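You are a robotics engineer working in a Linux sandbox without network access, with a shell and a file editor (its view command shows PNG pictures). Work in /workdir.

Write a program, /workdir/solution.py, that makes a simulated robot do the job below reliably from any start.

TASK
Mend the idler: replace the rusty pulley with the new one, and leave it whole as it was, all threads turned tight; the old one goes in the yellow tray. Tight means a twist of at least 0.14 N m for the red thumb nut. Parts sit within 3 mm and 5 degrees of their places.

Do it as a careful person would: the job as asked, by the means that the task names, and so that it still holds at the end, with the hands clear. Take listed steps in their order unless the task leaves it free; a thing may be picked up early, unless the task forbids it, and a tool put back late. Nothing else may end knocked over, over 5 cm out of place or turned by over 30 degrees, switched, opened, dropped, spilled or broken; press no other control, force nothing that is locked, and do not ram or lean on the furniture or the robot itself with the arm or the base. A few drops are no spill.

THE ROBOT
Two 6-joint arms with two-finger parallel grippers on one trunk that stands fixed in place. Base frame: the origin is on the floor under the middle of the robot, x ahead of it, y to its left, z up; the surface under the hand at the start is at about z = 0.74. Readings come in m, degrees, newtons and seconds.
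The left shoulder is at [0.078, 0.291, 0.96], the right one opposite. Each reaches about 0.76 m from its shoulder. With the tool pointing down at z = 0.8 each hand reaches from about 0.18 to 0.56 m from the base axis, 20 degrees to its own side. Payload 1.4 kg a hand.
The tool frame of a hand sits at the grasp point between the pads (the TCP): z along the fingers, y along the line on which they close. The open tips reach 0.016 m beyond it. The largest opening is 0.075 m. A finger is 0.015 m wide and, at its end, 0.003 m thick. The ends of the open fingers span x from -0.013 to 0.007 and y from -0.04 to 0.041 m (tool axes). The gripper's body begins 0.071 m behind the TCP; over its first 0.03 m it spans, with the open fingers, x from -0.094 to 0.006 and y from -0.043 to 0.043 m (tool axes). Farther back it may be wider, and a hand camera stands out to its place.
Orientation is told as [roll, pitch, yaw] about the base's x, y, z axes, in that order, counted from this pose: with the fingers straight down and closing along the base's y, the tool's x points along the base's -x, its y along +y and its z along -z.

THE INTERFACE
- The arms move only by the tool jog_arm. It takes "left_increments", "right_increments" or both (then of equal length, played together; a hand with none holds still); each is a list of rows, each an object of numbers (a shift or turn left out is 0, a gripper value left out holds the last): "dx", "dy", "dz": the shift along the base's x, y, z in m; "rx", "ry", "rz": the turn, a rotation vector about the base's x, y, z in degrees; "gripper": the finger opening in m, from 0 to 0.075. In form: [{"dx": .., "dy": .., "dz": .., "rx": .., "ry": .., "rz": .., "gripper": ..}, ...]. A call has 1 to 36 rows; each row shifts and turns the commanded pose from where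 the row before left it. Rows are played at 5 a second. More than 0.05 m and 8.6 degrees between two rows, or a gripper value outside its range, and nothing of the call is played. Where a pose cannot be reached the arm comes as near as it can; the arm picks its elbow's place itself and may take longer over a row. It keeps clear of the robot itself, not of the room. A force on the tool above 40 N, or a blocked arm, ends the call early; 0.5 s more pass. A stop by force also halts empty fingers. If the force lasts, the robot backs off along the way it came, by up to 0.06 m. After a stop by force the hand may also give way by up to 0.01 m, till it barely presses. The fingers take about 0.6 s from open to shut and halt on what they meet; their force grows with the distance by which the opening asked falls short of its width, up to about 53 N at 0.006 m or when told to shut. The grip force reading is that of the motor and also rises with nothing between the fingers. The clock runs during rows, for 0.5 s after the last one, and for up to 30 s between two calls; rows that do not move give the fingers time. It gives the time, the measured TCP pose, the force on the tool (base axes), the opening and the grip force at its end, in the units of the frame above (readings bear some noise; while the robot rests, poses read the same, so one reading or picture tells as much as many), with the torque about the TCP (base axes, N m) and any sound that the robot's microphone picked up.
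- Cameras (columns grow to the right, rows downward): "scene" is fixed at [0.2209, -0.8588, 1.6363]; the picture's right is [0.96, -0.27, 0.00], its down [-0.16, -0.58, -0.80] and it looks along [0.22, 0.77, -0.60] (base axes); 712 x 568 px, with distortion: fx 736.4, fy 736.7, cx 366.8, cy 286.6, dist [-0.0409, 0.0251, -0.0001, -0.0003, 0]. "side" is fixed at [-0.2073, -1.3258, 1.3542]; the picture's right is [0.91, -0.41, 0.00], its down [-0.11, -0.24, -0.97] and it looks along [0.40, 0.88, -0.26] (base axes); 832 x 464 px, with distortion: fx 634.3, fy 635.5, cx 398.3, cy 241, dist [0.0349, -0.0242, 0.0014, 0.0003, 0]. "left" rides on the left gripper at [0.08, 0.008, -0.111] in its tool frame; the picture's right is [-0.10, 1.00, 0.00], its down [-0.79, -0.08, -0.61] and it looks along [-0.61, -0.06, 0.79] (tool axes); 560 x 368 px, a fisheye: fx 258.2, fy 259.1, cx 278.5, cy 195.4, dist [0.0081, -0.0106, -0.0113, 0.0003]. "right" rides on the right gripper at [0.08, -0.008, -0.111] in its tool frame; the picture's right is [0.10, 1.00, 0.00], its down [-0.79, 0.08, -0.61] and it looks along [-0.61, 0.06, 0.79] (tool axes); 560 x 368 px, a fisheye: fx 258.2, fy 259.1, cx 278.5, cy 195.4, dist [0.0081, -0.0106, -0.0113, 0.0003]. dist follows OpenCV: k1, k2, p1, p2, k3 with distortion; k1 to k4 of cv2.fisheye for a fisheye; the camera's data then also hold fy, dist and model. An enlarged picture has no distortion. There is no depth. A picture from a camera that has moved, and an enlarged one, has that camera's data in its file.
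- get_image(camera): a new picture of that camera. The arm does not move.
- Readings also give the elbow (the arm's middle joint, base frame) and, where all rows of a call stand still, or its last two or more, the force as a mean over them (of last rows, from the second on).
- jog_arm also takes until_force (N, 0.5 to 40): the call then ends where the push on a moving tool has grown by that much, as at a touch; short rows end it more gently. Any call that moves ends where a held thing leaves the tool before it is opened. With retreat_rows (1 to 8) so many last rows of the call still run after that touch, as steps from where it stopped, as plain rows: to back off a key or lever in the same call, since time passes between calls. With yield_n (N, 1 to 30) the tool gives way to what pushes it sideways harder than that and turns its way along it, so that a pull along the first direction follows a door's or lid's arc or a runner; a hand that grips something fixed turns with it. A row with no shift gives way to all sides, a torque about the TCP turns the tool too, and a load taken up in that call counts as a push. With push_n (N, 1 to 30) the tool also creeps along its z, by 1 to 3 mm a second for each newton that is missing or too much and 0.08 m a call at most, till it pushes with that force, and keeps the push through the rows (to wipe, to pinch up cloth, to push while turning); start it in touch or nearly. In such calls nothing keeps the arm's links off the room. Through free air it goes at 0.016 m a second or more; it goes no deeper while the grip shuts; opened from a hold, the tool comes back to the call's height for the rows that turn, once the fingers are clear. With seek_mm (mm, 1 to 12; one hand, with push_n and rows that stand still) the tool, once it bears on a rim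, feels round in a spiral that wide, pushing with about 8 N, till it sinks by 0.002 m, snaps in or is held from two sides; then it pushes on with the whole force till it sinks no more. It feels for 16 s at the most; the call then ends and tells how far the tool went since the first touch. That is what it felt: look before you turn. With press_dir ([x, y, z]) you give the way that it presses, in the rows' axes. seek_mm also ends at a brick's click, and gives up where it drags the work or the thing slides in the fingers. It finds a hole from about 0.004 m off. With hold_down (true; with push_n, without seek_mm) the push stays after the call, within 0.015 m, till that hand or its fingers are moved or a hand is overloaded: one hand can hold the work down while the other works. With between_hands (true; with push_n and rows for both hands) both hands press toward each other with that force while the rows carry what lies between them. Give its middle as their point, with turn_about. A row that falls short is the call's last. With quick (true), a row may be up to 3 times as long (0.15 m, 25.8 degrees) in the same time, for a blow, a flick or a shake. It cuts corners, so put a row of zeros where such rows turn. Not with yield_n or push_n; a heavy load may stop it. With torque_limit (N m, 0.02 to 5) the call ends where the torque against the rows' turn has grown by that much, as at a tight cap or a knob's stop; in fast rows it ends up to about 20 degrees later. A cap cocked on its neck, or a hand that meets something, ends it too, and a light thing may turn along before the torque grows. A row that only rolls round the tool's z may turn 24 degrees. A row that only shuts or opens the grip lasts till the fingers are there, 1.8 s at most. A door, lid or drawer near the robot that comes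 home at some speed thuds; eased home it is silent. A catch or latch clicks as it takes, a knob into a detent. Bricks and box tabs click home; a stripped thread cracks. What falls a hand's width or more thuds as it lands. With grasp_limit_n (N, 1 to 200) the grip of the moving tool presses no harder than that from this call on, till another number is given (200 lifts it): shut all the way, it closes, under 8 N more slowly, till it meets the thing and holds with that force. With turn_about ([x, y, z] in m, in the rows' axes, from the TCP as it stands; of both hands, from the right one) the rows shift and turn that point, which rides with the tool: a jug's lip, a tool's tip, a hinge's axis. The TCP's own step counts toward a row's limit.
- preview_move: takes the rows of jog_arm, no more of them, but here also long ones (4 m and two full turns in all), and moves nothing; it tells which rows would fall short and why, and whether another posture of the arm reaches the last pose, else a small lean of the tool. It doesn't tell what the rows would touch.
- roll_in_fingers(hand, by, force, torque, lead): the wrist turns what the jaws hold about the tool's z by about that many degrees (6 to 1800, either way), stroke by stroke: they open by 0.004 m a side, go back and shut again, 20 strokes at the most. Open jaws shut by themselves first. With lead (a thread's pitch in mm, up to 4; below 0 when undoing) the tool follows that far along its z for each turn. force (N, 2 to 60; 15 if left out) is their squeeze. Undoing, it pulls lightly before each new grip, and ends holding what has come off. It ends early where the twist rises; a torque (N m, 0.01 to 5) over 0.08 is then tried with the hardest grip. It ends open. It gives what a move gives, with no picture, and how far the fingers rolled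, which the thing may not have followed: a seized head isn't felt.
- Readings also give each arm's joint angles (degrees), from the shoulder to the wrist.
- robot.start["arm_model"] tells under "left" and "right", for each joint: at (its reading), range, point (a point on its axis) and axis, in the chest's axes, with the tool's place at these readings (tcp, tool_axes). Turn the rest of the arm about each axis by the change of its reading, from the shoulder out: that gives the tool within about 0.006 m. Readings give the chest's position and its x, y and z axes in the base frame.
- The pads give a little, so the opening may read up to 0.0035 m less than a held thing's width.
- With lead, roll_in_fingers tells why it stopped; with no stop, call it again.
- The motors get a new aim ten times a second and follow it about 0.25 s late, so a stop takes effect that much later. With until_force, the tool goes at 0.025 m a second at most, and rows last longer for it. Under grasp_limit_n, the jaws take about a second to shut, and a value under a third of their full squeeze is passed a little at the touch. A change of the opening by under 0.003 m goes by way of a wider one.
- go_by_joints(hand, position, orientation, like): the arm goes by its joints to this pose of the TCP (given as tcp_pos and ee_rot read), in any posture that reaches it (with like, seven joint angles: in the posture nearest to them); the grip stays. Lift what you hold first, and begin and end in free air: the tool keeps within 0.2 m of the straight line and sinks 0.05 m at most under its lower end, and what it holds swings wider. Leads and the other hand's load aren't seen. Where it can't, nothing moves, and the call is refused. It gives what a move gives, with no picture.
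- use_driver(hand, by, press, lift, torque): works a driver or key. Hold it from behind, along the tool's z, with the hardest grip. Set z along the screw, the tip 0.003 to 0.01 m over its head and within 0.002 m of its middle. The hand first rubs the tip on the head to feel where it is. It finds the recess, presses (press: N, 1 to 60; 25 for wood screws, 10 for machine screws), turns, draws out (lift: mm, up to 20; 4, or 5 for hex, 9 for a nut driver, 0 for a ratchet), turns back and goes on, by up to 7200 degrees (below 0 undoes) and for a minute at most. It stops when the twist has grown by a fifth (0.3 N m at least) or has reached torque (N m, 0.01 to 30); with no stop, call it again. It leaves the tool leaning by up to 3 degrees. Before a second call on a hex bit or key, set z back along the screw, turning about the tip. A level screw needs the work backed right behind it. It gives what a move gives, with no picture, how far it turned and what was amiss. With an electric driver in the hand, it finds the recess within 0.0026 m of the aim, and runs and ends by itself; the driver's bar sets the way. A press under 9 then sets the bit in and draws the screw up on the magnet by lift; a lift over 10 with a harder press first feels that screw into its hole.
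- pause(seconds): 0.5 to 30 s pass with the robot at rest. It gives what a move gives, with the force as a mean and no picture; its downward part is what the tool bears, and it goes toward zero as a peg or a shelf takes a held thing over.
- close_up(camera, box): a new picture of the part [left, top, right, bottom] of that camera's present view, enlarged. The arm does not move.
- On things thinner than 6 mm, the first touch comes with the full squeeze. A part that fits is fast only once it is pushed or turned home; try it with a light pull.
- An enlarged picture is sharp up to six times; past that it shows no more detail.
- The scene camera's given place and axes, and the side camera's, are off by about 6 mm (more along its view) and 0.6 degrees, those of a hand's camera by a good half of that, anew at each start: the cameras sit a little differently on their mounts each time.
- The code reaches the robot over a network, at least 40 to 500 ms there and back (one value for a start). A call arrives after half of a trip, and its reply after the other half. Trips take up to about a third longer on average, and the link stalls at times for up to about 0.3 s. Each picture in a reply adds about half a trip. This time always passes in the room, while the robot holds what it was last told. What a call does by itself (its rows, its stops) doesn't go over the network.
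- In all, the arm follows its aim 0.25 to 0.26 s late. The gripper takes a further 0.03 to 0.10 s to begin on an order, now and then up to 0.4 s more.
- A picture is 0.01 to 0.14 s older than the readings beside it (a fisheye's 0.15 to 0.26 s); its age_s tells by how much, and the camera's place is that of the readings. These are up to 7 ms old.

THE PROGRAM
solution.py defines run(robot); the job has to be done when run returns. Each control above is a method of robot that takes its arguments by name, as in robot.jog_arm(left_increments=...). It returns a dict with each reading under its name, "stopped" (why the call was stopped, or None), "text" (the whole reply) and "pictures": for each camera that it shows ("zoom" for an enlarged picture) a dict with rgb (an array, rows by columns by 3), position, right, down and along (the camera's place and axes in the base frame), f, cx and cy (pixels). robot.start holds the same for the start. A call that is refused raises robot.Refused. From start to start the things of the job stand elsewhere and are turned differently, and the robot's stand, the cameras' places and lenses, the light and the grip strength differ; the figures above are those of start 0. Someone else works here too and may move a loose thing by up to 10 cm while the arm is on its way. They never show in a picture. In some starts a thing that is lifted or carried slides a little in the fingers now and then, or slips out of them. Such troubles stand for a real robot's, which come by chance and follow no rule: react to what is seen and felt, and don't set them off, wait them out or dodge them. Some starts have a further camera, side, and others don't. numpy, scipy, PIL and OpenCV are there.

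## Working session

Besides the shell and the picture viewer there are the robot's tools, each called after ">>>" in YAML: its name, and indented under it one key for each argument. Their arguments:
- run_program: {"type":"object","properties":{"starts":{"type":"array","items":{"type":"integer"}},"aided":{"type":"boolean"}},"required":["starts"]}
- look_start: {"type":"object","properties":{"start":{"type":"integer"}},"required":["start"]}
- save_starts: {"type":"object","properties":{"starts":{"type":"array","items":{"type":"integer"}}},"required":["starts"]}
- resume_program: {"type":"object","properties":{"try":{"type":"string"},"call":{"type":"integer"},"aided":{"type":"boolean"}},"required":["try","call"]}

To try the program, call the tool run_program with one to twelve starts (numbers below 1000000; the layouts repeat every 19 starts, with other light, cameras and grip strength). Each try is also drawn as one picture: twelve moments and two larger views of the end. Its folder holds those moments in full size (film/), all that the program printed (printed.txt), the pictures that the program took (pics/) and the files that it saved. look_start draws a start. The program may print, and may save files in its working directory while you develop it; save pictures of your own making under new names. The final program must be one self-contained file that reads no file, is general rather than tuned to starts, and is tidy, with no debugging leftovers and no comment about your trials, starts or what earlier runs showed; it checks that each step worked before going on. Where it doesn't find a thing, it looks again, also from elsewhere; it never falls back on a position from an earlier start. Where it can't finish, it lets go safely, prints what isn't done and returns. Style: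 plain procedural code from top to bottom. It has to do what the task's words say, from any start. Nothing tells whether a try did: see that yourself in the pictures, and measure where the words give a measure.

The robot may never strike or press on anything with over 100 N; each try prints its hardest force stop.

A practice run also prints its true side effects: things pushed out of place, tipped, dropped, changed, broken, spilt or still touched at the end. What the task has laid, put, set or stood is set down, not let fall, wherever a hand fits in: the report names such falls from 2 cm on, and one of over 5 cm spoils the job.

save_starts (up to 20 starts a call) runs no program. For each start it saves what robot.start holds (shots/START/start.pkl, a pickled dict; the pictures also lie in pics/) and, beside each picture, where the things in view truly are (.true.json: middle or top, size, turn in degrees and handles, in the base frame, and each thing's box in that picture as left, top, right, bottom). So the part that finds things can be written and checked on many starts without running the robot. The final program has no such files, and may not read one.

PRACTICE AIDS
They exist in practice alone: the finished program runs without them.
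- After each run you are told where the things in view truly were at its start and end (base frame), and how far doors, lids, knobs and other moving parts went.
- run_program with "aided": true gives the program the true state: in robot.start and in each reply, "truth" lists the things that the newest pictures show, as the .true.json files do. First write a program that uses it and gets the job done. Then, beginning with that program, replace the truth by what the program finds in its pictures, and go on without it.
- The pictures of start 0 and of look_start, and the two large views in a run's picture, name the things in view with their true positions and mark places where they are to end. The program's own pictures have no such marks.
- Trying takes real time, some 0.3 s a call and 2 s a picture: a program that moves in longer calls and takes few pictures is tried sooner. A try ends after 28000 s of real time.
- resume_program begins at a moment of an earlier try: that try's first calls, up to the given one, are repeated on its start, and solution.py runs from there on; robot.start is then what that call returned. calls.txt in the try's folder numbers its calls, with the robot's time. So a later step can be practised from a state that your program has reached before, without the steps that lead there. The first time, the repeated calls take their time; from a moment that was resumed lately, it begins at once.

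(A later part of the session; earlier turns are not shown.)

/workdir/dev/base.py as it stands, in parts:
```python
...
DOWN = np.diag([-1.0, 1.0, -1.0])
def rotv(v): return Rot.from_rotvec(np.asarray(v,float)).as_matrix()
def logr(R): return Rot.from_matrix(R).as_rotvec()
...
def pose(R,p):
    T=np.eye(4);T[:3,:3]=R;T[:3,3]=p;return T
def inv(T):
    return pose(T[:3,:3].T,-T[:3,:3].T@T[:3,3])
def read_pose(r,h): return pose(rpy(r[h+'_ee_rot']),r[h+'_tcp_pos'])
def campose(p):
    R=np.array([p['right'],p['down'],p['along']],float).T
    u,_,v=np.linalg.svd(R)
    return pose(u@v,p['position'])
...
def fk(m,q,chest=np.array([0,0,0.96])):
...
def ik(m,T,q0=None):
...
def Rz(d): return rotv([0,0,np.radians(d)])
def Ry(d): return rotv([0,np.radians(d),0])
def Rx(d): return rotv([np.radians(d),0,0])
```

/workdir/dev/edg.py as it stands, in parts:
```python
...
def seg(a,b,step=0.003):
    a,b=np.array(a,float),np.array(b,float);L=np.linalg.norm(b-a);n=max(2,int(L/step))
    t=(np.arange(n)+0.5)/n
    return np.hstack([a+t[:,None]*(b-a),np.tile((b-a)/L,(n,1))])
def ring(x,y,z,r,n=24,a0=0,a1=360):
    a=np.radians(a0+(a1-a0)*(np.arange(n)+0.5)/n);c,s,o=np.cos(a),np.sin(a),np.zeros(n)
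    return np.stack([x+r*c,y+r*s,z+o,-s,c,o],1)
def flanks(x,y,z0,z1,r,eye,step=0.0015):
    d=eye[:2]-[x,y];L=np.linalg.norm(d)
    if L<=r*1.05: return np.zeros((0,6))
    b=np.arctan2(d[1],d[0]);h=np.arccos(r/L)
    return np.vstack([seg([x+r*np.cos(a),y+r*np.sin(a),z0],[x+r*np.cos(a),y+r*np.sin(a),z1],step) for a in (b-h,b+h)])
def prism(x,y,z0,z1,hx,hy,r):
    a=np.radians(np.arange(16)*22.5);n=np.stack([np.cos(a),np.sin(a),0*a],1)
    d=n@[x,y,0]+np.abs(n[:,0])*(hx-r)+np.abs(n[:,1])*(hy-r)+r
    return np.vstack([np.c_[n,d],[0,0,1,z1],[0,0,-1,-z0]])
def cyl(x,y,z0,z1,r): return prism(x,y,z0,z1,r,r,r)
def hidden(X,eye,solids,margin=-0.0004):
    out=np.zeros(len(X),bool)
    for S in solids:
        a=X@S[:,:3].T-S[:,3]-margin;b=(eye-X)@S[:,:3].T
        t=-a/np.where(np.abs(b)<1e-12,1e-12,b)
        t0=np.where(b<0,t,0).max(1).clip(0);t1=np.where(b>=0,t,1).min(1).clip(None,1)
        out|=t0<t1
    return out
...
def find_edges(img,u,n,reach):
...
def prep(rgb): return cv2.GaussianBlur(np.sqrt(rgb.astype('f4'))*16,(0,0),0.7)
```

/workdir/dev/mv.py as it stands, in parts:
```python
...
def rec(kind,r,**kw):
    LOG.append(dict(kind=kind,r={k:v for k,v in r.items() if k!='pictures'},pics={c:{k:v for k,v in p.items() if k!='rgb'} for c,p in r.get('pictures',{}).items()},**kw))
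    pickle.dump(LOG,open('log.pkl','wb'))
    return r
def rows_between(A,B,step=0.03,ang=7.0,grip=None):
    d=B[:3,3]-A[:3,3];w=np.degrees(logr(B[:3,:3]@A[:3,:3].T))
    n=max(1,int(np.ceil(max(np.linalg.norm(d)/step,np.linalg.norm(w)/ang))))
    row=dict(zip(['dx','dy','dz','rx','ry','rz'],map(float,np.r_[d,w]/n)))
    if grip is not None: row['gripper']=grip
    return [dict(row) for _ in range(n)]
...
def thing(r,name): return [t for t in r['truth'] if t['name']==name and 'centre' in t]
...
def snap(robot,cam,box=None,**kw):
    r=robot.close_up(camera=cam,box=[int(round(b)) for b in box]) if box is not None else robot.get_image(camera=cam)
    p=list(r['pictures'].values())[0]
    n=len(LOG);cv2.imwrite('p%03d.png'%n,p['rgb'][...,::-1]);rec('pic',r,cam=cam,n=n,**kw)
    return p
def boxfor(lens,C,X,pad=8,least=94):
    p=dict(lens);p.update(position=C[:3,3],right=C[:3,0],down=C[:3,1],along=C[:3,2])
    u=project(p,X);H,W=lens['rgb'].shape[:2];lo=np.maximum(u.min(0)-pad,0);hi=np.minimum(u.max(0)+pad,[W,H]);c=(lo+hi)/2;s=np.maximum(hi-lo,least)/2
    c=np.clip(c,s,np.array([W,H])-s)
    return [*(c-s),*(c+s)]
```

View /workdir/m1.png

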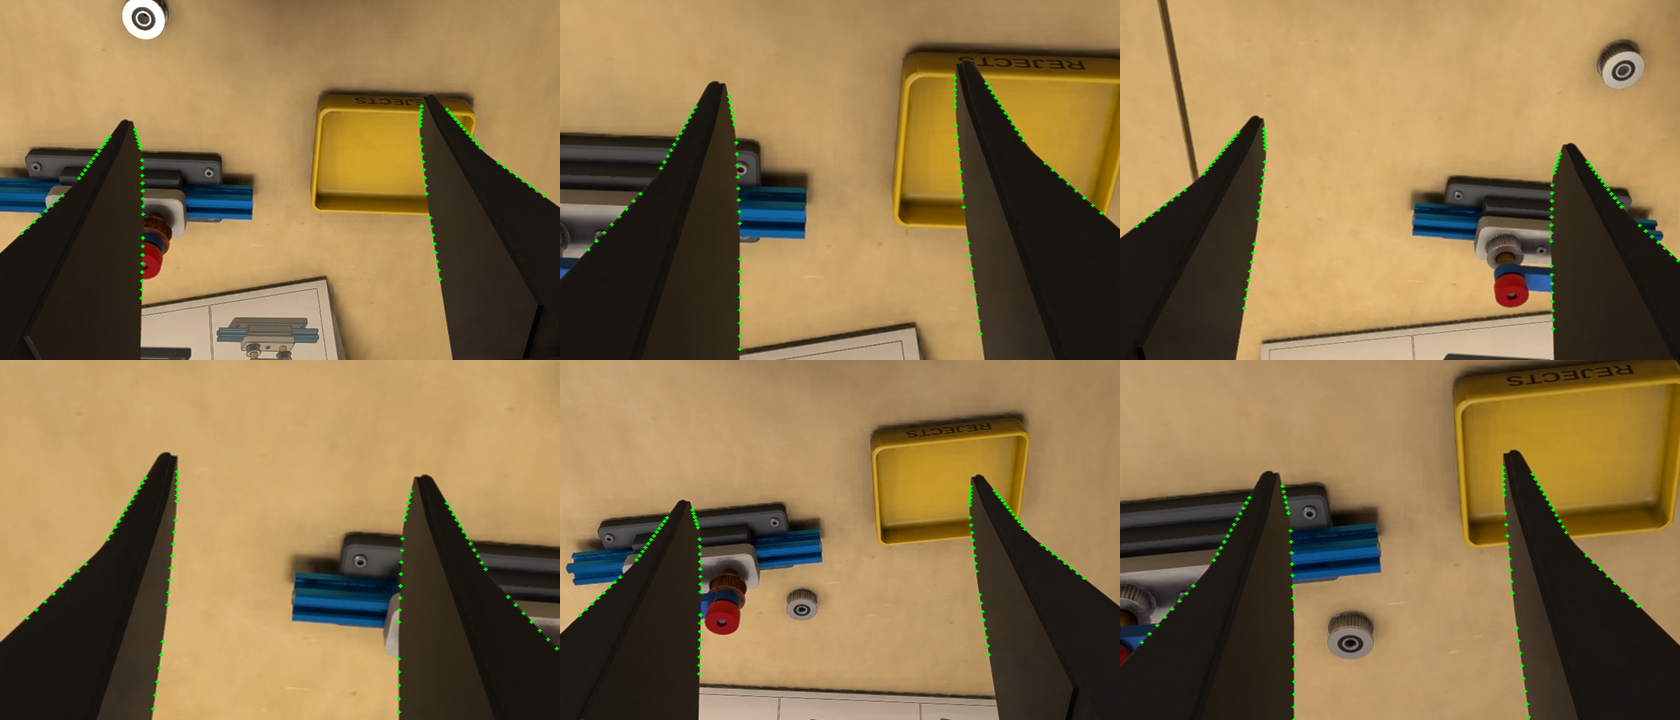

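```bash
cd /workdir/dev
cat > vis.py <<'E'
def rounded(a,b,r,out,eye):
    a,b=np.array(a,float),np.array(b,float)
    n=np.cross(b-a,eye-a);n*=np.sign(n@out)/np.linalg.norm(n)
    return seg(a+r*n,b+r*n) if (n*out).min()>-0.05 else np.zeros((0,6))
def idler_edges(eye):
    E=[ring(0,0,0.0483,0.0015,8)]
    for s in (1,-1):
        for t in (1,-1):
            for z,up in ((0.01345,-1),(0.0292,1)):
                E.append(rounded([s*0.053,t*0.008,z],[s*0.099,t*0.008,z],0.00207,[0,t,up],eye))
                E.append(seg([s*0.0999,t*0.01,z+up*0.0005],[s*0.0999,t*0.01,z-up*0.003],0.001))
            E.append(seg([s*0.0999,t*0.0045,0.03125],[s*0.0999,t*0.0085,0.03125],0.001))
            E.append(ring(s*0.06605,t*0.021,0.0143,0.0015,10))
        E.append(rounded([-0.066,s*0.0296,0.0102],[0.066,s*0.0296,0.0102],0.0003,[0,s,1],eye))
        E.append(rounded([s*0.0746,-0.022,0.0102],[s*0.0746,0.022,0.0102],0.0003,[s,0,1],eye))
        E.append(rounded([-0.042,s*0.01807,0.0324],[0.042,s*0.01807,0.0324],0,[0,s,-1],eye))
        E.append(rounded([s*0.0501,-0.012,0.0324],[s*0.0501,0.012,0.0324],0,[s,0,-1],eye))
        E.append(rounded([-0.042,s*0.0173,0.0443],[0.042,s*0.0173,0.0443],0.0008,[0,s,1],eye))
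        E.append(rounded([s*0.0493,-0.012,0.0443],[s*0.0493,0.012,0.0443],0.0008,[s,0,1],eye))
        if s*eye[1]>0.03: E.append(seg([-0.042,s*0.018,0.0445],[0.042,s*0.018,0.0445]))
        if s*eye[0]>0.06: E.append(seg([s*0.05,-0.012,0.0445],[s*0.05,0.012,0.0445]))
    return np.vstack(E)
BODY=[prism(0,0,0,0.010,0.075,0.0299,0.006),prism(0,0,0.0118,0.0308,0.0999,0.0096,0),prism(0,0,0.0324,0.0445,0.0497,0.0177,0.006),prism(0,0,0.011,0.025,0.047,0.017,0.002),
      cyl(-0.03,0,0.046,0.06,0.0148),cyl(-0.03,0,0.06,0.074,0.0075),cyl(0.03,0,0.046,0.06,0.0075)]
TOPS={'pulley':cyl(0.03,0,0.06,0.074,0.015),'bridge':prism(0,0,0.074,0.083,0.041,0.011,0.011),'nut1':cyl(0.03,0,0.083,0.097,0.013),'nut-1':cyl(-0.03,0,0.083,0.097,0.013)}
def nut_edges(eye,x=0,z=0):
    return np.vstack([ring(x,0,z+0.014,0.01156,36),ring(x,0,z+0.003,0.01156,36),flanks(x,0,z+0.004,z+0.013,0.01187,eye)])
def moved(S,T):
    n=S[:,:3]@T[:3,:3].T
    return np.c_[n,S[:,3]+n@T[:3,3]]
from scipy.spatial import ConvexHull
def hull(P):
    e=ConvexHull(P).equations;return np.c_[e[:,:3],-e[:,3]]
def finger_solids(w):
    tip=np.array([[8,-1,15],[-5,-1,15],[8,4,15],[-5,4,15],[8,-1,-14],[8,9,-14],[-31,-1,-14],[-31,9,-14]])/1000
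    root=np.array([[8,-1,-14],[8,9,-14],[-31,-1,-14],[-31,9,-14],[8,-1,-70],[8,34,-70],[-95,-1,-70],[-95,34,-70]])/1000
    return [hull((P+[0,w/2,0])*[1,s,1]) for P in (tip,root) for s in (1,-1)]
def finger_edges(w):
    P=np.array([[6.6,3.94,8],[6.61,7.74,-13.48],[6.91,18.61,-40],[5,0,13.44],[-4.13,0,13.44],[-16.61,0.02,-0.28],[-31.67,1.02,-17]])/1000
    E=np.vstack([seg(a+0.1*(b-a),a+k*(b-a),0.0012) for a,b,k in ((P[0],P[1],.9),(P[1],P[2],.6),(P[3],P[4],.8),(P[4],P[5],.9),(P[5],P[6],.9))])
    return np.vstack([(E+[0,w/2,0,0,0,0])*[1,s,1,1,s,1] for s in (1,-1)])
def to_px(p,Y): return Y[:,:2]/Y[:,2:]*p['f']+[p['cx']-0.5,p['cy']-0.5]
def fit(pics,outline,T,spread,solids=(),screens=(),reaches=(8,5,3,2,2),stat=None):
    """T: thing in camera. spread: 6 sigmas (shift, turn) in thing's axes"""
    T0=T;spread=np.asarray(spread,float)
    for reach in reaches:
        eye=inv(T)[:3,3];E=outline(eye)
        E=E[~hidden(E[:,:3],eye,list(solids)+[moved(S,inv(T)) for S in screens])]
        Y=E[:,:3]@T[:3,:3].T+T[:3,3];A=[];b=[];total=0
        for p in pics:
            if 'img' not in p: p['img']=prep(p['rgb'])
            u=to_px(p,Y);d=to_px(p,Y+1e-4*E[:,3:]@T[:3,:3].T)-u;ln=np.linalg.norm(d,axis=1)
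            n=np.stack([d[:,1],-d[:,0]],1)/np.maximum(ln,1e-9)[:,None]
            ok=(u.min(1)>4)&(u[:,0]<p['img'].shape[1]-5)&(u[:,1]<p['img'].shape[0]-5)&(Y[:,2]>0.02)
            if not ok.any(): continue
            off,st=find_edges(p['img'],u[ok],n[ok],reach);total+=ok.sum()
            Yk,nk=Y[ok],n[ok]
            g=np.c_[nk,-(nk*Yk[:,:2]).sum(1)/Yk[:,2]]*(p['f']/Yk[:,2:])@T[:3,:3]
            good=st>4
            A.append(np.c_[g,np.cross(E[ok,:3],g)][good]);b.append(off[good])
            if stat is not None: stat[id(p)]=(u[ok],off,st)
        if total<12: return T,0.0,None
        A=np.vstack(A);b=np.concatenate(b)
        x0=np.r_[T0[:3,:3].T@(T[:3,3]-T0[:3,3]),logr(T0[:3,:3].T@T[:3,:3])];x=np.zeros(6)
        for sc in np.geomspace(reach,max(0.4,reach/5),6):
            w=0.3/(sc**2+(b-A@x)**2)
            H=A.T@(w[:,None]*A)+np.diag(spread**-2)
            x=np.linalg.solve(H,A.T@(w*b)-x0/spread**2)
        T=T@pose(rotv(x[3:]),x[:3])
    return T,(np.abs(b-A@x)<0.8).sum()/total,np.sqrt(np.diag(np.linalg.inv(H)))
def hues(rgb):
    r,g,b=np.moveaxis(cv2.GaussianBlur(rgb,(0,0),1).astype('f4'),2,0);t=r+g+b+30
    return dict(blue=(b-r)/t>0.08,red=(r-g)/t>0.33)
def corners(x0,x1,y,z0,z1): return np.array([[a,b,c] for a in (x0,x1) for b in (-y,y) for c in (z0,z1)])
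def rough_idler(p,T,shift=60):
    """match the rail's blue"""
    m=cv2.resize(hues(p['rgb'])['blue'].astype('f4')*2-1,None,fx=.5,fy=.5,interpolation=cv2.INTER_AREA);k=shift//2
    m=cv2.copyMakeBorder(m,k,k,k,k,cv2.BORDER_CONSTANT,value=-0.3);best=(-1e9,)
    for yaw in np.arange(-8,8.1,2):
        for sc in (0.92,0.96,1,1.04,1.08):
            C=pose(T[:3,:3]@Rz(yaw),T[:3,3]*sc);t=np.zeros(np.array(m.shape)-2*k,'f4')
            for P,v in ((corners(-.1,.1,.01,.0115,.0315),1),(corners(-.05,.05,.018,.012,.045),0)):
                cv2.fillConvexPoly(t,cv2.convexHull((to_px(p,P@C[:3,:3].T+C[:3,3])*8).astype('i4')),v,cv2.LINE_8,4)
            sco=cv2.matchTemplate(m,t,cv2.TM_CCORR);_,v,_,(i,j)=cv2.minMaxLoc(sco)
            if v>best[0]: best=(v,C,2*(np.array([i,j])-k),v/max(t.sum(),1))
    _,C,d,q=best;a=C[:3,3]+C[:3,2]*0.02;b=a+np.r_[d/p['f']*a[2],0]
    return pose(rotv(np.cross(a,b)/np.linalg.norm(a)/np.linalg.norm(b)),np.zeros(3))@C,q
def find_mount(pics,widths,C):
    """camera in tool"""
    p,w=pics[0],widths[0];gr=prep(p['rgb']).sum(2)
    G=np.dstack([cv2.GaussianBlur(cv2.Sobel(gr,5,a,1-a),(0,0),3) for a in (1,0)]);E=finger_edges(w);T=inv(C);best=(-1,)
    Y=E[:,:3]@T[:3,:3].T+T[:3,3];d=to_px(p,Y+1e-4*E[:,3:]@T[:3,:3].T)-to_px(p,Y);n=np.stack([d[:,1],-d[:,0]],1)/np.linalg.norm(d,axis=1)[:,None]
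    for x in np.mgrid[-12:12.1:1,-12:12.1:1,-10:10.1:2.5].reshape(3,-1).T/1000:
        i=np.clip(to_px(p,Y+x).round().astype(int),0,559)
        v=np.minimum(np.abs((G[i[:,1],i[:,0]]*n).sum(1)),100).sum()
        if v>best[0]: best=(v,x)
    T[:3,3]+=best[1]
    T,q,sd=fit([p],lambda eye:E,T,[.004]*3+[.004]*3,reaches=(10,6,4,3,3))
    return inv(T),q
def loadrun(run):
    L=pickle.load(open(f'/workdir/runs/{run}/log.pkl','rb'))
    for l in L:
        if l['kind']=='pic':
            l['p']=dict(list(l['pics'].values())[0]);l['p']['rgb']=cv2.imread(f'/workdir/runs/{run}/p%03d.png'%l['n'])[...,::-1].copy()
    return L
E
cat > an1.py <<'E'
for f in ('base','mv','edg','vis'): exec(open(f+'.py').read())
import sys
for run in sys.argv[1:]:
    L=loadrun(run);r0=L[0]['r'];b=thing(r0,'idler bridge')[0];c=b['centre'];I=pose(Rz(b['yaw']+180),[c[0],c[1],0.74]);h=L[2]['cam']
    told=inv(read_pose(L[1]['r'],h))@campose(L[2]['p'])
    M,q=find_mount([L[2]['p']],[L[1]['r'][h+'_grip_width']],told);print('mount',((M-told)[:3,3]*1000).round(1),q)
    out=[]
    for i,l in enumerate(L):
        if l.get('tag')!='idler': continue
        p=l['p'];r=L[i-1]['r'];Rd=campose(p)@inv(told);t0=time.time()
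        T,q0=rough_idler(p,inv(Rd@M)@I)
        scr=[moved(S,inv(M)) for S in finger_solids(0.075)]
        T,q,sd=fit([p],lambda e:np.vstack([idler_edges(e),nut_edges(e,.03,.083),nut_edges(e,-.03,.083)]),T,[.01]*3+[.06]*3,BODY+[TOPS['pulley'],TOPS['bridge'],cyl(.03,0,.086,.097,.0118),cyl(-.03,0,.086,.097,.0118)],scr,reaches=(12,8,8,5,5,3,2,2))
        T2,q2,sd2=fit([p],idler_edges,T,[.01]*3+[.06]*3,BODY+list(TOPS.values()),scr,reaches=(3,2,2))
        W=I@inv(T)@inv(M);W2=I@inv(T2)@inv(M);cmd=L[i-1]['cmd']
        out.append((r,cmd,Rd,W))
        if run==sys.argv[1]: print('%2d q %.2f %.2f'%(i,q0,q),'rd-cmd',((Rd-cmd)[:3,3]*1000).round(1),'true-rd',((W-Rd)[:3,3]*1000).round(1),np.degrees(logr(W[:3,:3]@Rd[:3,:3].T)).round(1),'| nonut %.2f %.2f'%(np.linalg.norm((W2-W)[:3,3]*1000),np.degrees(np.linalg.norm(logr(W2[:3,:3]@W[:3,:3].T)))))
    pickle.dump((h,r0['arm_model'][h],out),open(run+'.pkl','wb'))
E
python3 an1.py 004_start3 004_start5
```

```text
mount [-0.7 -0.7  2.8] 1.0
20 q 0.84 0.96 rd-cmd [ 0.9  1.3 -1.1] true-rd [-1.9 -3.7  3. ] [-2.  -3.1 -1.3] | nonut 0.24 0.13
22 q 0.84 0.82 rd-cmd [1.6 0.4 0.4] true-rd [-2.5 -5.6  3.5] [-2.2 -3.4 -1.4] | nonut 0.38 0.17
24 q 0.97 0.90 rd-cmd [ 1.2 -0.6  0.3] true-rd [-2.5 -5.6  2.6] [-2.4 -3.5 -1.2] | nonut 0.13 0.07
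26 q 0.84 0.84 rd-cmd [ 0.7 -0.2 -1. ] true-rd [-1.5 -3.6  3.1] [-2.2 -3.3 -1.2] | nonut 0.38 0.16
28 q 0.84 0.94 rd-cmd [1.5 0.1 0.6] true-rd [-2.  -3.5  3.6] [-2.1 -3.1 -1.4] | nonut 0.17 0.10
30 q 0.84 0.95 rd-cmd [0.7 0.  0.3] true-rd [-2.2 -2.9  2.7] [-2.2 -2.7 -1.2] | nonut 0.19 0.11
32 q 0.85 0.40 rd-cmd [0.5 0.1 1.1] true-rd [ 2.9 -1.8  9.2] [-4.5  3.2 -1.9] | nonut 1.75 0.38
34 q 0.84 0.94 rd-cmd [-0.3  0.2 -1.2] true-rd [-3.  -4.8  2.5] [-2.1 -2.7 -1.5] | nonut 0.16 0.11
36 q 0.86 0.95 rd-cmd [ 0.8  1.3 -0.2] true-rd [-2.7 -5.3  3.6] [-2.1 -3.1 -1.6] | nonut 0.22 0.12
38 q 0.86 0.94 rd-cmd [ 0.7  0.8 -2.1] true-rd [-2.6 -4.8  3.1] [-2.1 -3.1 -1.5] | nonut 0.24 0.13
40 q 0.83 0.94 rd-cmd [0.6 1.1 0.8] true-rd [-2.5 -5.   3.3] [-2.1 -3.1 -1.5] | nonut 0.17 0.10
42 q 0.86 0.94 rd-cmd [ 0.9  0.7 -0.6] true-rd [-2.6 -5.2  3.3] [-2.1 -3.1 -1.5] | nonut 0.18 0.11
44 q 0.84 0.96 rd-cmd [ 0.9  0.7 -1.7] true-rd [-2.1 -3.7  3. ] [-2.  -3.1 -1.4] | nonut 0.22 0.14
46 q 0.83 0.95 rd-cmd [ 0.2  0.8 -1.1] true-rd [-2.1 -5.4  2.9] [-2.1 -3.1 -1.6] | nonut 0.23 0.13
48 q 0.83 0.94 rd-cmd [1.1 0.6 0.4] true-rd [-1.5 -3.2  3.7] [-2.1 -3.1 -1.3] | nonut 0.18 0.10
50 q 0.83 0.95 rd-cmd [0.7 0.9 0.4] true-rd [-1.8 -3.2  3.7] [-2.1 -3.1 -1.3] | nonut 0.20 0.12
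52 q 0.83 0.95 rd-cmd [ 0.2  0.6 -0.7] true-rd [-2.6 -5.2  3.1] [-2.1 -3.1 -1.5] | nonut 0.21 0.13
54 q 0.86 0.96 rd-cmd [ 0.2 -0.1 -1.1] true-rd [-3.2 -3.9  6.1] [-1.8 -3.2 -1.6] | nonut 0.24 0.14
56 q 0.82 0.92 rd-cmd [ 0.3  0.4 -0.3] true-rd [-2.2 -5.   0.6] [-2.4 -3.  -1.3] | nonut 0.23 0.13
58 q 0.82 0.94 rd-cmd [-0.1  0.3 -1.3] true-rd [-3.4 -5.7  2.5] [-2.3 -2.8 -1.5] | nonut 0.15 0.08
60 q 0.23 0.88 rd-cmd [ 0.8 -0.1 -0. ] true-rd [-3.3 -6.5  2.6] [-2.4 -3.1 -1.4] | nonut 0.26 0.17
62 q 0.96 0.18 rd-cmd [ 0.7 -0.5  0.2] true-rd [ 7.5  0.2 27.3] [-3.8 -1.4 -5.1] | nonut 4.75 1.19
64 q 0.36 0.85 rd-cmd [ 0.4 -0.  -1.3] true-rd [-2.1 -4.4  1.7] [-2.4 -3.  -1.2] | nonut 0.48 0.31
66 q 0.85 0.92 rd-cmd [ 0.4  1.  -1.2] true-rd [-2.3 -4.6  2.1] [-2.3 -2.8 -1.3] | nonut 0.15 0.10
68 q 0.81 0.94 rd-cmd [0.8 0.4 0.1] true-rd [-2.4 -4.6  2.1] [-2.4 -2.4 -1.3] | nonut 0.21 0.12
70 q 0.83 0.91 rd-cmd [-1.   0.4 -0.9] true-rd [-1.8 -5.2  1.5] [-2.6 -2.3 -0.9] | nonut 0.26 0.14
72 q 0.79 0.93 rd-cmd [ 0.   0.4 -2.3] true-rd [-3.7 -6.4  1.7] [-2.3 -2.4 -1.5] | nonut 0.15 0.08
74 q 0.84 0.94 rd-cmd [ 0.2  0.7 -1. ] true-rd [-3.3 -6.2  2.1] [-2.2 -2.8 -1.5] | nonut 0.18 0.09
76 q 0.83 0.95 rd-cmd [ 0.1  0.6 -1.9] true-rd [-3.3 -6.   1.9] [-2.3 -2.7 -1.5] | nonut 0.16 0.10
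78 q 0.83 0.95 rd-cmd [0.7 0.1 0.4] true-rd [-3.3 -5.8  2.8] [-2.3 -2.8 -1.5] | nonut 0.14 0.09
80 q 0.84 0.95 rd-cmd [ 0.6  0.2 -0.2] true-rd [-3.4 -6.   3. ] [-2.3 -2.8 -1.5] | nonut 0.14 0.06
82 q 0.84 0.94 rd-cmd [ 0.9  0.6 -1.3] true-rd [-2.6 -5.   2.3] [-2.2 -2.8 -1.4] | nonut 0.18 0.11
84 q 0.85 0.95 rd-cmd [-0.   0.4 -1.1] true-rd [-3.4 -5.9  2.5] [-2.3 -2.8 -1.5] | nonut 0.18 0.12
86 q 0.85 0.93 rd-cmd [0.6 1.1 0.6] true-rd [-2.6 -4.7  2.8] [-2.3 -2.8 -1.4] | nonut 0.14 0.08
88 q 0.81 0.94 rd-cmd [1.1 0.8 0.6] true-rd [-1.9 -4.3  2.9] [-2.3 -2.8 -1.3] | nonut 0.16 0.09
90 q 0.83 0.94 rd-cmd [ 0.7  0.1 -1.1] true-rd [-3.1 -5.6  2.5] [-2.3 -2.8 -1.5] | nonut 0.16 0.09
92 q 0.82 0.93 rd-cmd [-0.   0.2 -0.8] true-rd [-3.7 -4.6  5.3] [-2.1 -2.9 -1.6] | nonut 0.14 0.11
94 q 0.81 0.96 rd-cmd [-0.1  1.2  0.8] true-rd [-3.3 -6.1  0. ] [-2.6 -2.7 -1.3] | nonut 0.19 0.08
mount [-4.5 -4.6  0.4] 1.0
```

```bash
cd /workdir/dev && cat > e4.py <<'E'
def run(robot):
    r=robot.start;rec('start',r)
    b=thing(r,'idler bridge')[0];c=np.array(b['centre']);I=pose(Rz(b['yaw']+180),[c[0],c[1],0.74])
    h='left' if c[1]>=0 else 'right';sg=1 if h=='left' else -1;m=r['arm_model'][h];lens=r['pictures'][h]
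    cmd=read_pose(r,h);told=inv(cmd)@campose(lens)
    def go(T,grip=None,rest=2):
        nonlocal cmd,r
        r=rec('move',robot.jog_arm(**{h+'_increments':rows_between(cmd,T,grip=grip)+[{}]*rest}),cmd=T);cmd=T
    o='right' if h=='left' else 'left'
    robot.jog_arm(**{o+'_increments':rows_between(read_pose(r,o),pose(DOWN,[0.25,-sg*0.4,1.0]))})
    go(pose(DOWN,[0.3,sg*0.25,0.95]))
    snap(robot,h,boxfor(lens,told,[[0.005,s*0.05,z] for s in (-1,1) for z in (0.02,-0.03)],pad=10),tag='finger')
    cs=np.array([[x,y,z] for x in (-.1,.1) for y in (-.03,.03) for z in (0,.04)]+[[x,0,.1] for x in (-.04,.04)])@I[:3,:3].T+I[:3,3]
    rng=np.random.default_rng(1);n=0
    while n<30:
        p=np.r_[c[:2]+rng.uniform([-.12,-.12],[.06,.12]),rng.uniform(0.875,0.95)]
        az=np.degrees(np.arctan2(p[1]-sg*0.3,p[0]-0.06))
        T=pose(Rz(az+rng.uniform(-70,70))@Ry(-rng.uniform(5,35))@DOWN,p)
        q,e=ik(m,T,[30,50,60,70,90,0]);C=T@told;Y=(cs-C[:3,3])@C[:3,:3]
        if e>1e-3 or (np.abs(Y[:,0]/Y[:,2]).max()>1.1) or (Y[:,1]/Y[:,2]).min()<-0.85 or (Y[:,1]/Y[:,2]).mean()>-0.12: continue
        go(T);n+=1
        snap(robot,h,boxfor(lens,C,cs,pad=20),tag='idler')
E
cat base.py mv.py e4.py > ../solution.py
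```

```text
(no output)
```

>>> run_program:
  starts: [7,4,14]
  aided: true

```text
start 7: the program ran to its end; ended at 80 s after 63 calls; force stops 0; side effects: none; picture: runs/006_start7/film.png
truly, at the start (base frame, m): pulley middle [0.429, -0.044, 0.747], turned -153.0 degrees; brass spacer middle [0.478, 0.13, 0.793], turned -90.0 degrees; pulley middle [0.478, 0.07, 0.793], turned -90.0 degrees; brass spacer middle [0.478, 0.07, 0.807], turned -90.0 degrees; idler bridge middle [0.478, 0.1, 0.819], turned -90.0 degrees; red thumb nut middle [0.478, 0.13, 0.83], turned -90.0 degrees; red thumb nut middle [0.478, 0.07, 0.83], turned -90.0 degrees; rusty pulley middle [0.478, 0.13, 0.807], turned -90.0 degrees; yellow tray top [0.438, 0.3, 0.744], turned -90.0 degrees; yellow tray middle [0.438, 0.3, 0.752], turned -90.0 degrees
truly, at the end (base frame, m): pulley middle [0.429, -0.044, 0.747], turned -153.0 degrees; brass spacer middle [0.478, 0.13, 0.793], turned -90.0 degrees; pulley middle [0.478, 0.07, 0.793], turned -90.0 degrees; brass spacer middle [0.478, 0.07, 0.807], turned -90.0 degrees; idler bridge middle [0.478, 0.1, 0.819], turned -90.0 degrees; red thumb nut middle [0.478, 0.13, 0.83], turned -90.0 degrees; red thumb nut middle [0.478, 0.07, 0.83], turned -90.0 degrees; rusty pulley middle [0.478, 0.13, 0.807], turned -90.0 degrees; yellow tray top [0.438, 0.3, 0.744], turned -90.0 degrees; yellow tray middle [0.438, 0.3, 0.752], turned -90.0 degrees; leaflet middle [0.743, 0.147, 0.873], turned -72.0 degrees

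start 4: the program ran to its end; ended at 77 s after 63 calls; force stops 0; side effects: none; picture: runs/006_start4/film.png
truly, at the start (base frame, m): pulley middle [0.388, -0.273, 0.747], turned 52.0 degrees; brass spacer middle [0.478, -0.07, 0.793], turned -90.0 degrees; pulley middle [0.478, -0.13, 0.793], turned -90.0 degrees; brass spacer middle [0.478, -0.13, 0.807], turned -90.0 degrees; idler bridge middle [0.478, -0.1, 0.819], turned -90.0 degrees; red thumb nut middle [0.478, -0.07, 0.83], turned -90.0 degrees; red thumb nut middle [0.478, -0.13, 0.83], turned -90.0 degrees; rusty pulley middle [0.478, -0.07, 0.807], turned -90.0 degrees; yellow tray top [0.438, 0.1, 0.744], turned -90.0 degrees; yellow tray middle [0.438, 0.1, 0.752], turned -90.0 degrees
truly, at the end (base frame, m): pulley middle [0.388, -0.273, 0.747], turned 52.0 degrees; brass spacer middle [0.478, -0.07, 0.793], turned -90.0 degrees; pulley middle [0.478, -0.13, 0.793], turned -90.0 degrees; brass spacer middle [0.478, -0.13, 0.807], turned -90.0 degrees; idler bridge middle [0.478, -0.1, 0.819], turned -90.0 degrees; red thumb nut middle [0.478, -0.07, 0.83], turned -90.0 degrees; red thumb nut middle [0.478, -0.13, 0.83], turned -90.0 degrees; rusty pulley middle [0.478, -0.07, 0.807], turned -90.0 degrees; yellow tray top [0.438, 0.1, 0.744], turned -90.0 degrees; yellow tray middle [0.438, 0.1, 0.752], turned -90.0 degrees; leaflet middle [0.792, -0.012, 0.873], turned -75.0 degrees

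start 14: the program ran to its end; ended at 104 s after 63 calls; force stops 0; side effects: none; picture: runs/006_start14/film.png
truly, at the start (base frame, m): pulley middle [0.474, 0.305, 0.747], turned -103.0 degrees; brass spacer middle [0.387, 0.288, 0.793], turned -45.0 degrees; pulley middle [0.43, 0.246, 0.793], turned -45.0 degrees; brass spacer middle [0.43, 0.246, 0.807], turned -45.0 degrees; idler bridge middle [0.409, 0.267, 0.819], turned -45.0 degrees; red thumb nut middle [0.387, 0.288, 0.83], turned -45.0 degrees; red thumb nut middle [0.43, 0.246, 0.83], turned -45.0 degrees; rusty pulley middle [0.387, 0.289, 0.807], turned -45.0 degrees; yellow tray top [0.239, 0.38, 0.744], turned -45.0 degrees; yellow tray middle [0.239, 0.38, 0.752], turned -45.0 degrees; leaflet middle [0.518, 0.54, 0.873], turned -35.0 degrees
truly, at the end (base frame, m): pulley middle [0.474, 0.305, 0.747], turned -103.0 degrees; brass spacer middle [0.387, 0.288, 0.793], turned -45.0 degrees; pulley middle [0.43, 0.246, 0.793], turned -45.0 degrees; brass spacer middle [0.43, 0.246, 0.807], turned -45.0 degrees; idler bridge middle [0.409, 0.267, 0.819], turned -45.0 degrees; red thumb nut middle [0.387, 0.288, 0.83], turned -45.0 degrees; red thumb nut middle [0.43, 0.246, 0.83], turned -45.0 degrees; rusty pulley middle [0.387, 0.289, 0.807], turned -45.0 degrees; yellow tray top [0.239, 0.38, 0.744], turned -45.0 degrees; yellow tray middle [0.239, 0.38, 0.752], turned -45.0 degrees; leaflet middle [0.518, 0.54, 0.873], turned -35.0 degrees
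```

```bash
cd /workdir/dev && sed -i 's/out.append((r,cmd,Rd,W))/if q>0.7: out.append((r,cmd,Rd,W))/; s/if run==sys.argv\[1\]: print/if q<0.7: print/' an1.py && python3 an1.py 004_start3 004_start5 006_start7 006_start4 006_start14 | cut -c1-30 | tr '\n' ';'
cat > an2.py <<'E'
for f in ('base','mv'): exec(open(f+'.py').read())
from scipy.optimize import least_squares
np.set_printoptions(suppress=True,linewidth=200)
def grav(m,q):
    T=np.eye(4);ax=[];pt=[]
    for k,j in enumerate(J):
        a=np.array(m['axis'][j]);a=a/np.linalg.norm(a);p=np.array(m['point'][j])
        ax.append(T[:3,:3]@a);pt.append(T[:3,:3]@p+T[:3,3])
        R=rotv(a*np.radians(q[k]-m['at'][j]));T=T@pose(R,p-R@p)
    g=pt[5]-0.03*ax[5]*np.sign(ax[5][2])
    ms=[((pt[1]+pt[2])/2,1.2,1),((pt[2]+pt[3])/2,1.0,2),(pt[4],0.45,3),(pt[5],0.4,4),(g,0.7,5)]
    return np.array([sum(np.cross(c-pt[k],[0,0,-9.81*w])@ax[k] for c,w,l in ms if l>=k) for k in range(6)])
for run in ['004_start3','004_start5','006_start7','006_start4','006_start14']:
    h,m,D=pickle.load(open(run+'.pkl','rb'));Q=[];QC=[]
    for r,cmd,Rd,W in D:
        q=np.array(r[h+'_joint angles'])[J];Q.append(ik(m,Rd,q)[0]);QC.append(ik(m,cmd,q)[0])
    Q=np.array(Q);QC=np.array(QC);G=np.array([grav(m,q) for q in Q]);S=np.clip((QC-Q)/np.abs(QC-Q).mean(0),-1,1)
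    print(run,h,len(D),'cmd-read deg',np.abs(QC-Q).mean(0).round(2),(QC-Q).mean(0).round(2),'ikdiff',np.abs(Q-np.array([d[0][h+'_joint angles'] for d in D])[:,J]).max().round(2))
    c=np.mean([d[3][:3,3] for d in D],0)
    for name,ug,ub,ut in (('offs',0,0,0),('offs+tool',0,0,1),('+grav',1,0,1),('+grav+back',1,1,1),('grav+back notool',1,1,0)):
        def res(x):
            o=[]
            for (r,cmd,Rd,W),q,g,s in zip(D,Q,G,S):
                T=fk(m,q+x[:6]+ug*x[6:12]*g-ub*x[12:18]*s)[0]@pose(rotv(ut*np.radians(x[18:21])),ut*x[21:24]/1000)
                T[:3,3]+=x[24:27]/1000
                o+=[*((T-W)[:3,3]*1000/0.5),*(np.degrees(logr(T[:3,:3]@W[:3,:3].T))/0.15)]
            return np.r_[o,x/np.r_[[3]*6,[1]*6,[1]*6,[2]*3,[3]*3,[.5]*3]]
        s=least_squares(res,np.zeros(27));e=s.fun[:-27].reshape(-1,6)*([.5]*3+[.15]*3);x=s.x.round(2)
        print('  ',name,e.std(0).round(2),*([] if not(ub and ut) else ['\n      off',x[:6],'g',x[6:12],'b',x[12:18],'tool',x[18:24]]))
E
python3 an2.py
```

```text
mount [-0.7 -0.7  2.8] 1.0;32 q 0.85 0.40 rd-cmd [0.5 0.1;62 q 0.96 0.18 rd-cmd [ 0.7 -0;mount [-4.5 -4.6  0.4] 1.0;20 q 0.80 0.35 rd-cmd [-0.3  0;28 q 0.82 0.31 rd-cmd [0.4 1.3;30 q 0.98 0.19 rd-cmd [-0.   1;32 q 1.00 0.15 rd-cmd [-0.4  1;34 q 0.99 0.16 rd-cmd [-0.8  1;36 q 0.80 0.29 rd-cmd [0.8 1.5;38 q 0.80 0.41 rd-cmd [-0.2  1;40 q 0.80 0.33 rd-cmd [-0.2  1;42 q 0.81 0.32 rd-cmd [-0.7  1;44 q 0.81 0.35 rd-cmd [-0.2  1;46 q 0.79 0.32 rd-cmd [0.2 1.4;48 q 0.80 0.32 rd-cmd [-0.5  1;50 q 0.85 0.36 rd-cmd [-0.8  1;52 q 0.79 0.35 rd-cmd [-0.3  0;54 q 0.81 0.39 rd-cmd [-0.7  0;70 q 0.96 0.30 rd-cmd [-0.4  1;92 q 0.79 0.39 rd-cmd [-0.6  0;mount [ 2.6 -3.4 -0.7] 0.95614;34 q 0.82 0.39 rd-cmd [ 1.1 -1;54 q 0.93 0.33 rd-cmd [ 1.4 -1;mount [-5.2  4.9 -0.4] 0.92792;26 q 0.87 0.30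 rd-cmd [-0.3 -1;30 q 0.85 0.26 rd-cmd [-0.  -1;44 q 0.82 0.30 rd-cmd [-0.4 -2;mount [-0.9 -1.   2.7] 1.0;46 q 0.96 0.33 rd-cmd [ 0.9 -1;58 q 0.91 0.61 rd-cmd [-0.7  3;004_start3 left 36 cmd-read deg [0.06 0.21 0.28 0.23 0.2  0.13] [ 0.05 -0.15  0.14 -0.07 -0.08  0.05] ikdiff 0.75
   offs [0.99 0.87 0.95 0.09 0.1  0.12]
   offs+tool [0.75 0.82 1.12 0.12 0.08 0.11]
   +grav [0.68 0.84 0.31 0.09 0.11 0.12]
   +grav+back [0.62 0.69 0.26 0.1  0.11 0.11] 
      off [ 0.43 -7.68  3.76 -3.88 -0.93 -0.5 ] g [-0.    0.32  0.05  0.56  0.95  0.  ] b [ 0.08  0.07  0.1   0.07 -0.05 -0.05] tool [-0.2  -0.22  0.31  3.   -0.25 11.74]
   grav+back notool [0.87 0.69 0.28 0.15 0.17 0.1 ]
004_start5 right 21 cmd-read deg [0.11 0.24 0.43 0.39 0.13 0.17] [-0.1  -0.15  0.38 -0.29 -0.04 -0.05] ikdiff 0.22
   offs [0.92 0.79 0.61 0.09 0.06 0.13]
   offs+tool [0.59 0.81 0.75 0.07 0.05 0.13]
   +grav [0.52 0.81 0.34 0.1  0.08 0.13]
   +grav+back [0.5  0.67 0.35 0.12 0.07 0.11] 
      off [-1.15  4.9  -4.99  3.26  0.01 -1.1 ] g [-0.   -0.16  0.4  -0.12 -0.48  0.  ] b [ 0.07 -0.03 -0.1  -0.07 -0.09 -0.03] tool [-0.01 -0.13 -0.77 -2.78  0.82 -5.68]
   grav+back notool [0.66 0.69 0.33 0.13 0.12 0.12]
006_start7 left 28 cmd-read deg [0.17 0.28 0.48 0.24 0.24 0.27] [-0.16 -0.23  0.41 -0.18 -0.18 -0.25] ikdiff 0.8
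   offs [0.46 0.62 0.49 0.13 0.08 0.12]
   offs+tool [0.47 0.57 0.34 0.09 0.09 0.11]
   +grav [0.44 0.58 0.29 0.07 0.06 0.1 ]
   +grav+back [0.44 0.57 0.29 0.07 0.06 0.1 ] 
      off [ 0.09 -0.36 -0.57 -0.17  0.51  0.28] g [-0.    0.04  0.12  0.28  1.01  0.  ] b [ 0.    0.01  0.01  0.02  0.04 -0.01] tool [ 0.02 -0.44 -0.06  0.14 -0.19  0.42]
   grav+back notool [0.43 0.62 0.35 0.11 0.08 0.12]
006_start4 right 27 cmd-read deg [0.13 0.24 0.36 0.33 0.18 0.22] [ 0.11  0.22 -0.3   0.25  0.05  0.15] ikdiff 0.3
   offs [0.47 1.37 0.62 0.15 0.08 0.12]
   offs+tool [0.48 1.01 0.71 0.15 0.07 0.12]
   +grav [0.35 1.13 0.58 0.15 0.07 0.12]
   +grav+back [0.36 1.08 0.56 0.16 0.08 0.11] 
      off [-0.36  1.5  -2.58  2.29  0.5   1.18] g [ 0.   -0.04  0.34  0.06 -0.61  0.  ] b [0.08 0.05 0.04 0.   0.04 0.02] tool [ 0.15  0.05  0.62 -1.9  -0.28  0.86]
   grav+back notool [0.45 1.23 0.51 0.19 0.11 0.12]
006_start14 left 28 cmd-read deg [0.27 0.14 0.19 0.21 0.25 0.35] [ 0.13  0.04 -0.09  0.09  0.06  0.09] ikdiff 0.38
   offs [0.45 0.65 0.78 0.16 0.09 0.09]
   offs+tool [0.43 0.62 0.83 0.16 0.07 0.09]
   +grav [0.37 0.79 0.53 0.16 0.11 0.09]
   +grav+back [0.33 0.75 0.47 0.16 0.12 0.09] 
      off [ 0.78 -1.73  2.54 -2.82  2.13  2.08] g [ 0.    0.11 -0.3   0.55  0.32  0.  ] b [ 0.1   0.07 -0.01 -0.02  0.07  0.04] tool [ 0.09 -0.04 -0.88  1.05 -0.13 -0.29]
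   grav+back notool [0.44 0.76 0.41 0.17 0.13 0.09]
```

```bash
cd /workdir/dev
cat > ctl.py <<'E'
from types import SimpleNamespace
from scipy.optimize import least_squares
np.set_printoptions(suppress=True,linewidth=200)
def setup(robot,h):
    r=robot.start;rec('start',r);S=SimpleNamespace(robot=robot,h=h,sg=1 if h=='left' else -1,m=r['arm_model'][h],lens=r['pictures'][h],r=r,d=np.zeros(6),views=[])
    S.cmd=read_pose(r,h);S.told=inv(S.cmd)@campose(S.lens);S.M=S.told.copy();S.on=dict(TOPS);S.held=[]
    return S
def seed(S): return np.array(S.r[S.h+'_joint angles'])[J]
def now(S): return fk(S.m,ik(S.m,read_pose(S.r,S.h),seed(S))[0]+S.d)[0]
def hand(p,yaw,tilt=22):
    R=Rz(yaw)@Ry(-tilt)@DOWN
    return pose(R,np.array(p)-R@[0.0066,0,0.0134]-Rz(yaw)@[0.0036,0,0])
def between(A,B,step=0.03,ang=7.5):
    d=B[:3,3]-A[:3,3];w=logr(B[:3,:3]@A[:3,:3].T);n=max(1,int(np.ceil(max(np.linalg.norm(d)/step,np.degrees(np.linalg.norm(w))/ang))))
    return [pose(rotv(w*k/n)@A[:3,:3],A[:3,3]+d*k/n) for k in range(1,n+1)]
def tocmd(S,T):
    q,e=ik(S.m,T,seed(S)+S.d)
    if e>1e-3: print('unreachable',e,q.round(0))
    return fk(S.m,q-S.d)[0]
def play(S,steps,tag='',**kw):
    rows=[]
    for s in steps:
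        if isinstance(s,dict): rows.append(s);continue
        C=tocmd(S,s);rr=rows_between(S.cmd,C,0.045*(3 if kw.get('quick') else 1),8.5*(3 if kw.get('quick') else 1));rows+=rr;S.cmd=C;S.aim=s
    S.r=rec('move',S.robot.jog_arm(**{S.h+'_increments':rows},**kw),cmd=S.cmd,tag=tag)
    if S.r['stopped']: print('STOP',S.r['stopped']);S.cmd=read_pose(S.r,S.h)
    return S.r
def go(S,T,step=0.03,**kw): return play(S,between(fk(S.m,ik(S.m,S.cmd,seed(S))[0]+S.d)[0],T,step)+[{}],**kw)
def show(S,t=''):
    r,h=S.r,S.h;print(t,'t%.0f'%r['time_s'],'rd-cmd',((read_pose(r,h)-S.cmd)[:3,3]*1000).round(1),np.degrees(logr(read_pose(r,h)[:3,:3]@S.cmd[:3,:3].T)).round(1),'F',r[h+'_ft_force'],'T',r[h+'_wrist_torque'],'w',r[h+'_grip_width'],r[h+'_gripper_force'],{k:v for k,v in r.items() if 'sound' in k or 'heard' in k})
def zoom(S,X,pad=10,least=94,**kw): return snap(S.robot,S.h,boxfor(S.lens,now(S)@S.M,X,pad,least),**kw)
def W(T,P): return np.asarray(P)@T[:3,:3].T+T[:3,3]
def screens(S): return [moved(s,inv(S.M)) for s in finger_solids(S.r[S.h+'_grip_width'])+S.held]
def look_idler(S,first=False):
    p=zoom(S,W(S.I,np.vstack([corners(-.1,.1,.03,0,.035),corners(-.04,.04,.01,.08,.1)])),pad=25 if first else 6,tag='idler')
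    T=inv(now(S)@S.M)@S.I;best=(None,-1)
    solids=BODY+list(S.on.values())
    for a,b in ([(0,0),(4,0),(-4,0),(0,4),(0,-4),(4,4),(-4,4),(4,-4),(-4,-4)] if first else [(0,0)]):
        T1=T@pose(Rx(a)@Ry(b),[0,0,0])
        if first: T1=rough_idler(p,T1)[0]
        T1,q,sd=fit([p],idler_edges,T1,[.01]*3+[.06]*3,solids,screens(S),reaches=(10,8,5,5,3,2,2) if first else (6,4,3,2,2))
        if q>best[1]: best=(T1,q)
        if q>0.8: break
    T,q=best
    if q<0.6: print('BAD idler fit',q);return None
    S.views.append((ik(S.m,read_pose(S.r,S.h),seed(S))[0],inv(T)@inv(S.M)));S.seen=T
    if len(S.views)<=6: calibrate(S)
    return S.I@inv(T)@inv(S.M)
def calibrate(S):
    I0=S.I0
    def idl(x): return pose(Rz(x[9])@I0[:3,:3],I0[:3,3]+x[6:9]/1000)
    def res(x):
        o=[]
        for q,A in S.views:
            T=fk(S.m,q+x[:6])[0];B=idl(x)@A
            o+=[*((T-B)[:3,3]*1000/0.8),*(np.degrees(logr(T[:3,:3]@B[:3,:3].T))/0.15)]
        return np.r_[o,x/np.r_[[2]*6,10,10,1,3]]
    x=least_squares(res,np.zeros(10)).x;S.d=x[:6];S.I=idl(x)
def prepare(robot):
    r=robot.start;b=thing(r,'idler bridge')[0];c=np.array(b['centre'])
    h='left' if c[1]>=0 else 'right';S=setup(robot,h);S.I=S.I0=pose(Rz(b['yaw']+180),[c[0],c[1],0.74])
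    o='right' if h=='left' else 'left'
    robot.jog_arm(**{o+'_increments':rows_between(read_pose(r,o),pose(DOWN,[0.25,-S.sg*0.4,1.0]))})
    go(S,pose(DOWN,[0.3,S.sg*0.22,0.95]))
    p=snap(robot,h,boxfor(S.lens,S.told,[[0.005,s*0.05,z] for s in (-1,1) for z in (0.02,-0.03)],pad=10),tag='finger')
    S.M,q=find_mount([p],[S.r[h+'_grip_width']],S.told)
    az=azim(S,c)
    for k,(dy,tilt) in enumerate(((0,15),(-40,22),(40,22))):
        go(S,hand(np.r_[c[:2]-Rz(az+dy)[:2,0]*0.03,0.875],az+dy,tilt));look_idler(S,k<2)
    print('offs',S.d.round(1),'idler',S.I[:3,3].round(4),'mount q',q)
    return S
def azim(S,p): return np.degrees(np.arctan2(p[1]-S.sg*0.3,p[0]-0.06))
def see_nut(S,s,z,tag='nut'):
    p=zoom(S,W(S.I,corners(s*.03-.015,s*.03+.015,.015,z-.01,z+.02)),tag=tag)
    T=S.seen@pose(np.eye(3),[s*.03,0,z])
    T,q,sd=fit([p],nut_edges,T,[.003]*3+[.05,.05,1e-4],[cyl(0,0,.003,.014,.0116)],screens(S),reaches=(20,12,8,5,3,3))
    N=inv(S.seen)@T
    return N,q
E
cat > e5.py <<'E'
def run(robot):
    S=prepare(robot);h=S.h
    s=1;n=W(S.I,[s*.03,0,0.0855]);az=azim(S,n);A=45
    go(S,hand(n+[0,0,0.03],az-A));play(S,[{'gripper':0.036}]);go(S,hand(n,az-A),0.01)
    T=look_idler(S);print('err',((T-S.aim)[:3,3]*1000).round(1))
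    N,q=see_nut(S,s,.083);print('nut',(N[:3,3]*1000).round(2),q);z=0.083
    for k in range(6):
        up=np.array([0,0,z-0.083])
        play(S,[{'gripper':0.0},{}]);show(S,'grip')
        if k in (0,3): zoom(S,[n],least=130,tag='grip')
        for a in (-15,15,45):
            play(S,[hand(n+up,az+b) for b in np.linspace(a-30,a,5)[1:]]+[{}]);show(S,'turn %d'%a)
        play(S,[{'gripper':0.036},{}]);show(S,'open')
        play(S,[hand(n+up,az+b) for b in np.linspace(A,-A,13)[1:]]+[{}]);show(S,'back')
        T=look_idler(S);N,q=see_nut(S,s,z);z=N[2,3];print('nut',(N[:3,3]*1000).round(2),np.degrees(logr(N[:3,:3])).round(1),round(q,2),'err',((T-S.aim)[:3,3]*1000).round(1))
    print(S.r['text']);print([t for t in S.r['truth'] if 'nut' in t['name']])
E
cat base.py mv.py edg.py vis.py ctl.py e5.py > ../solution.py
```

```text
(no output)
```

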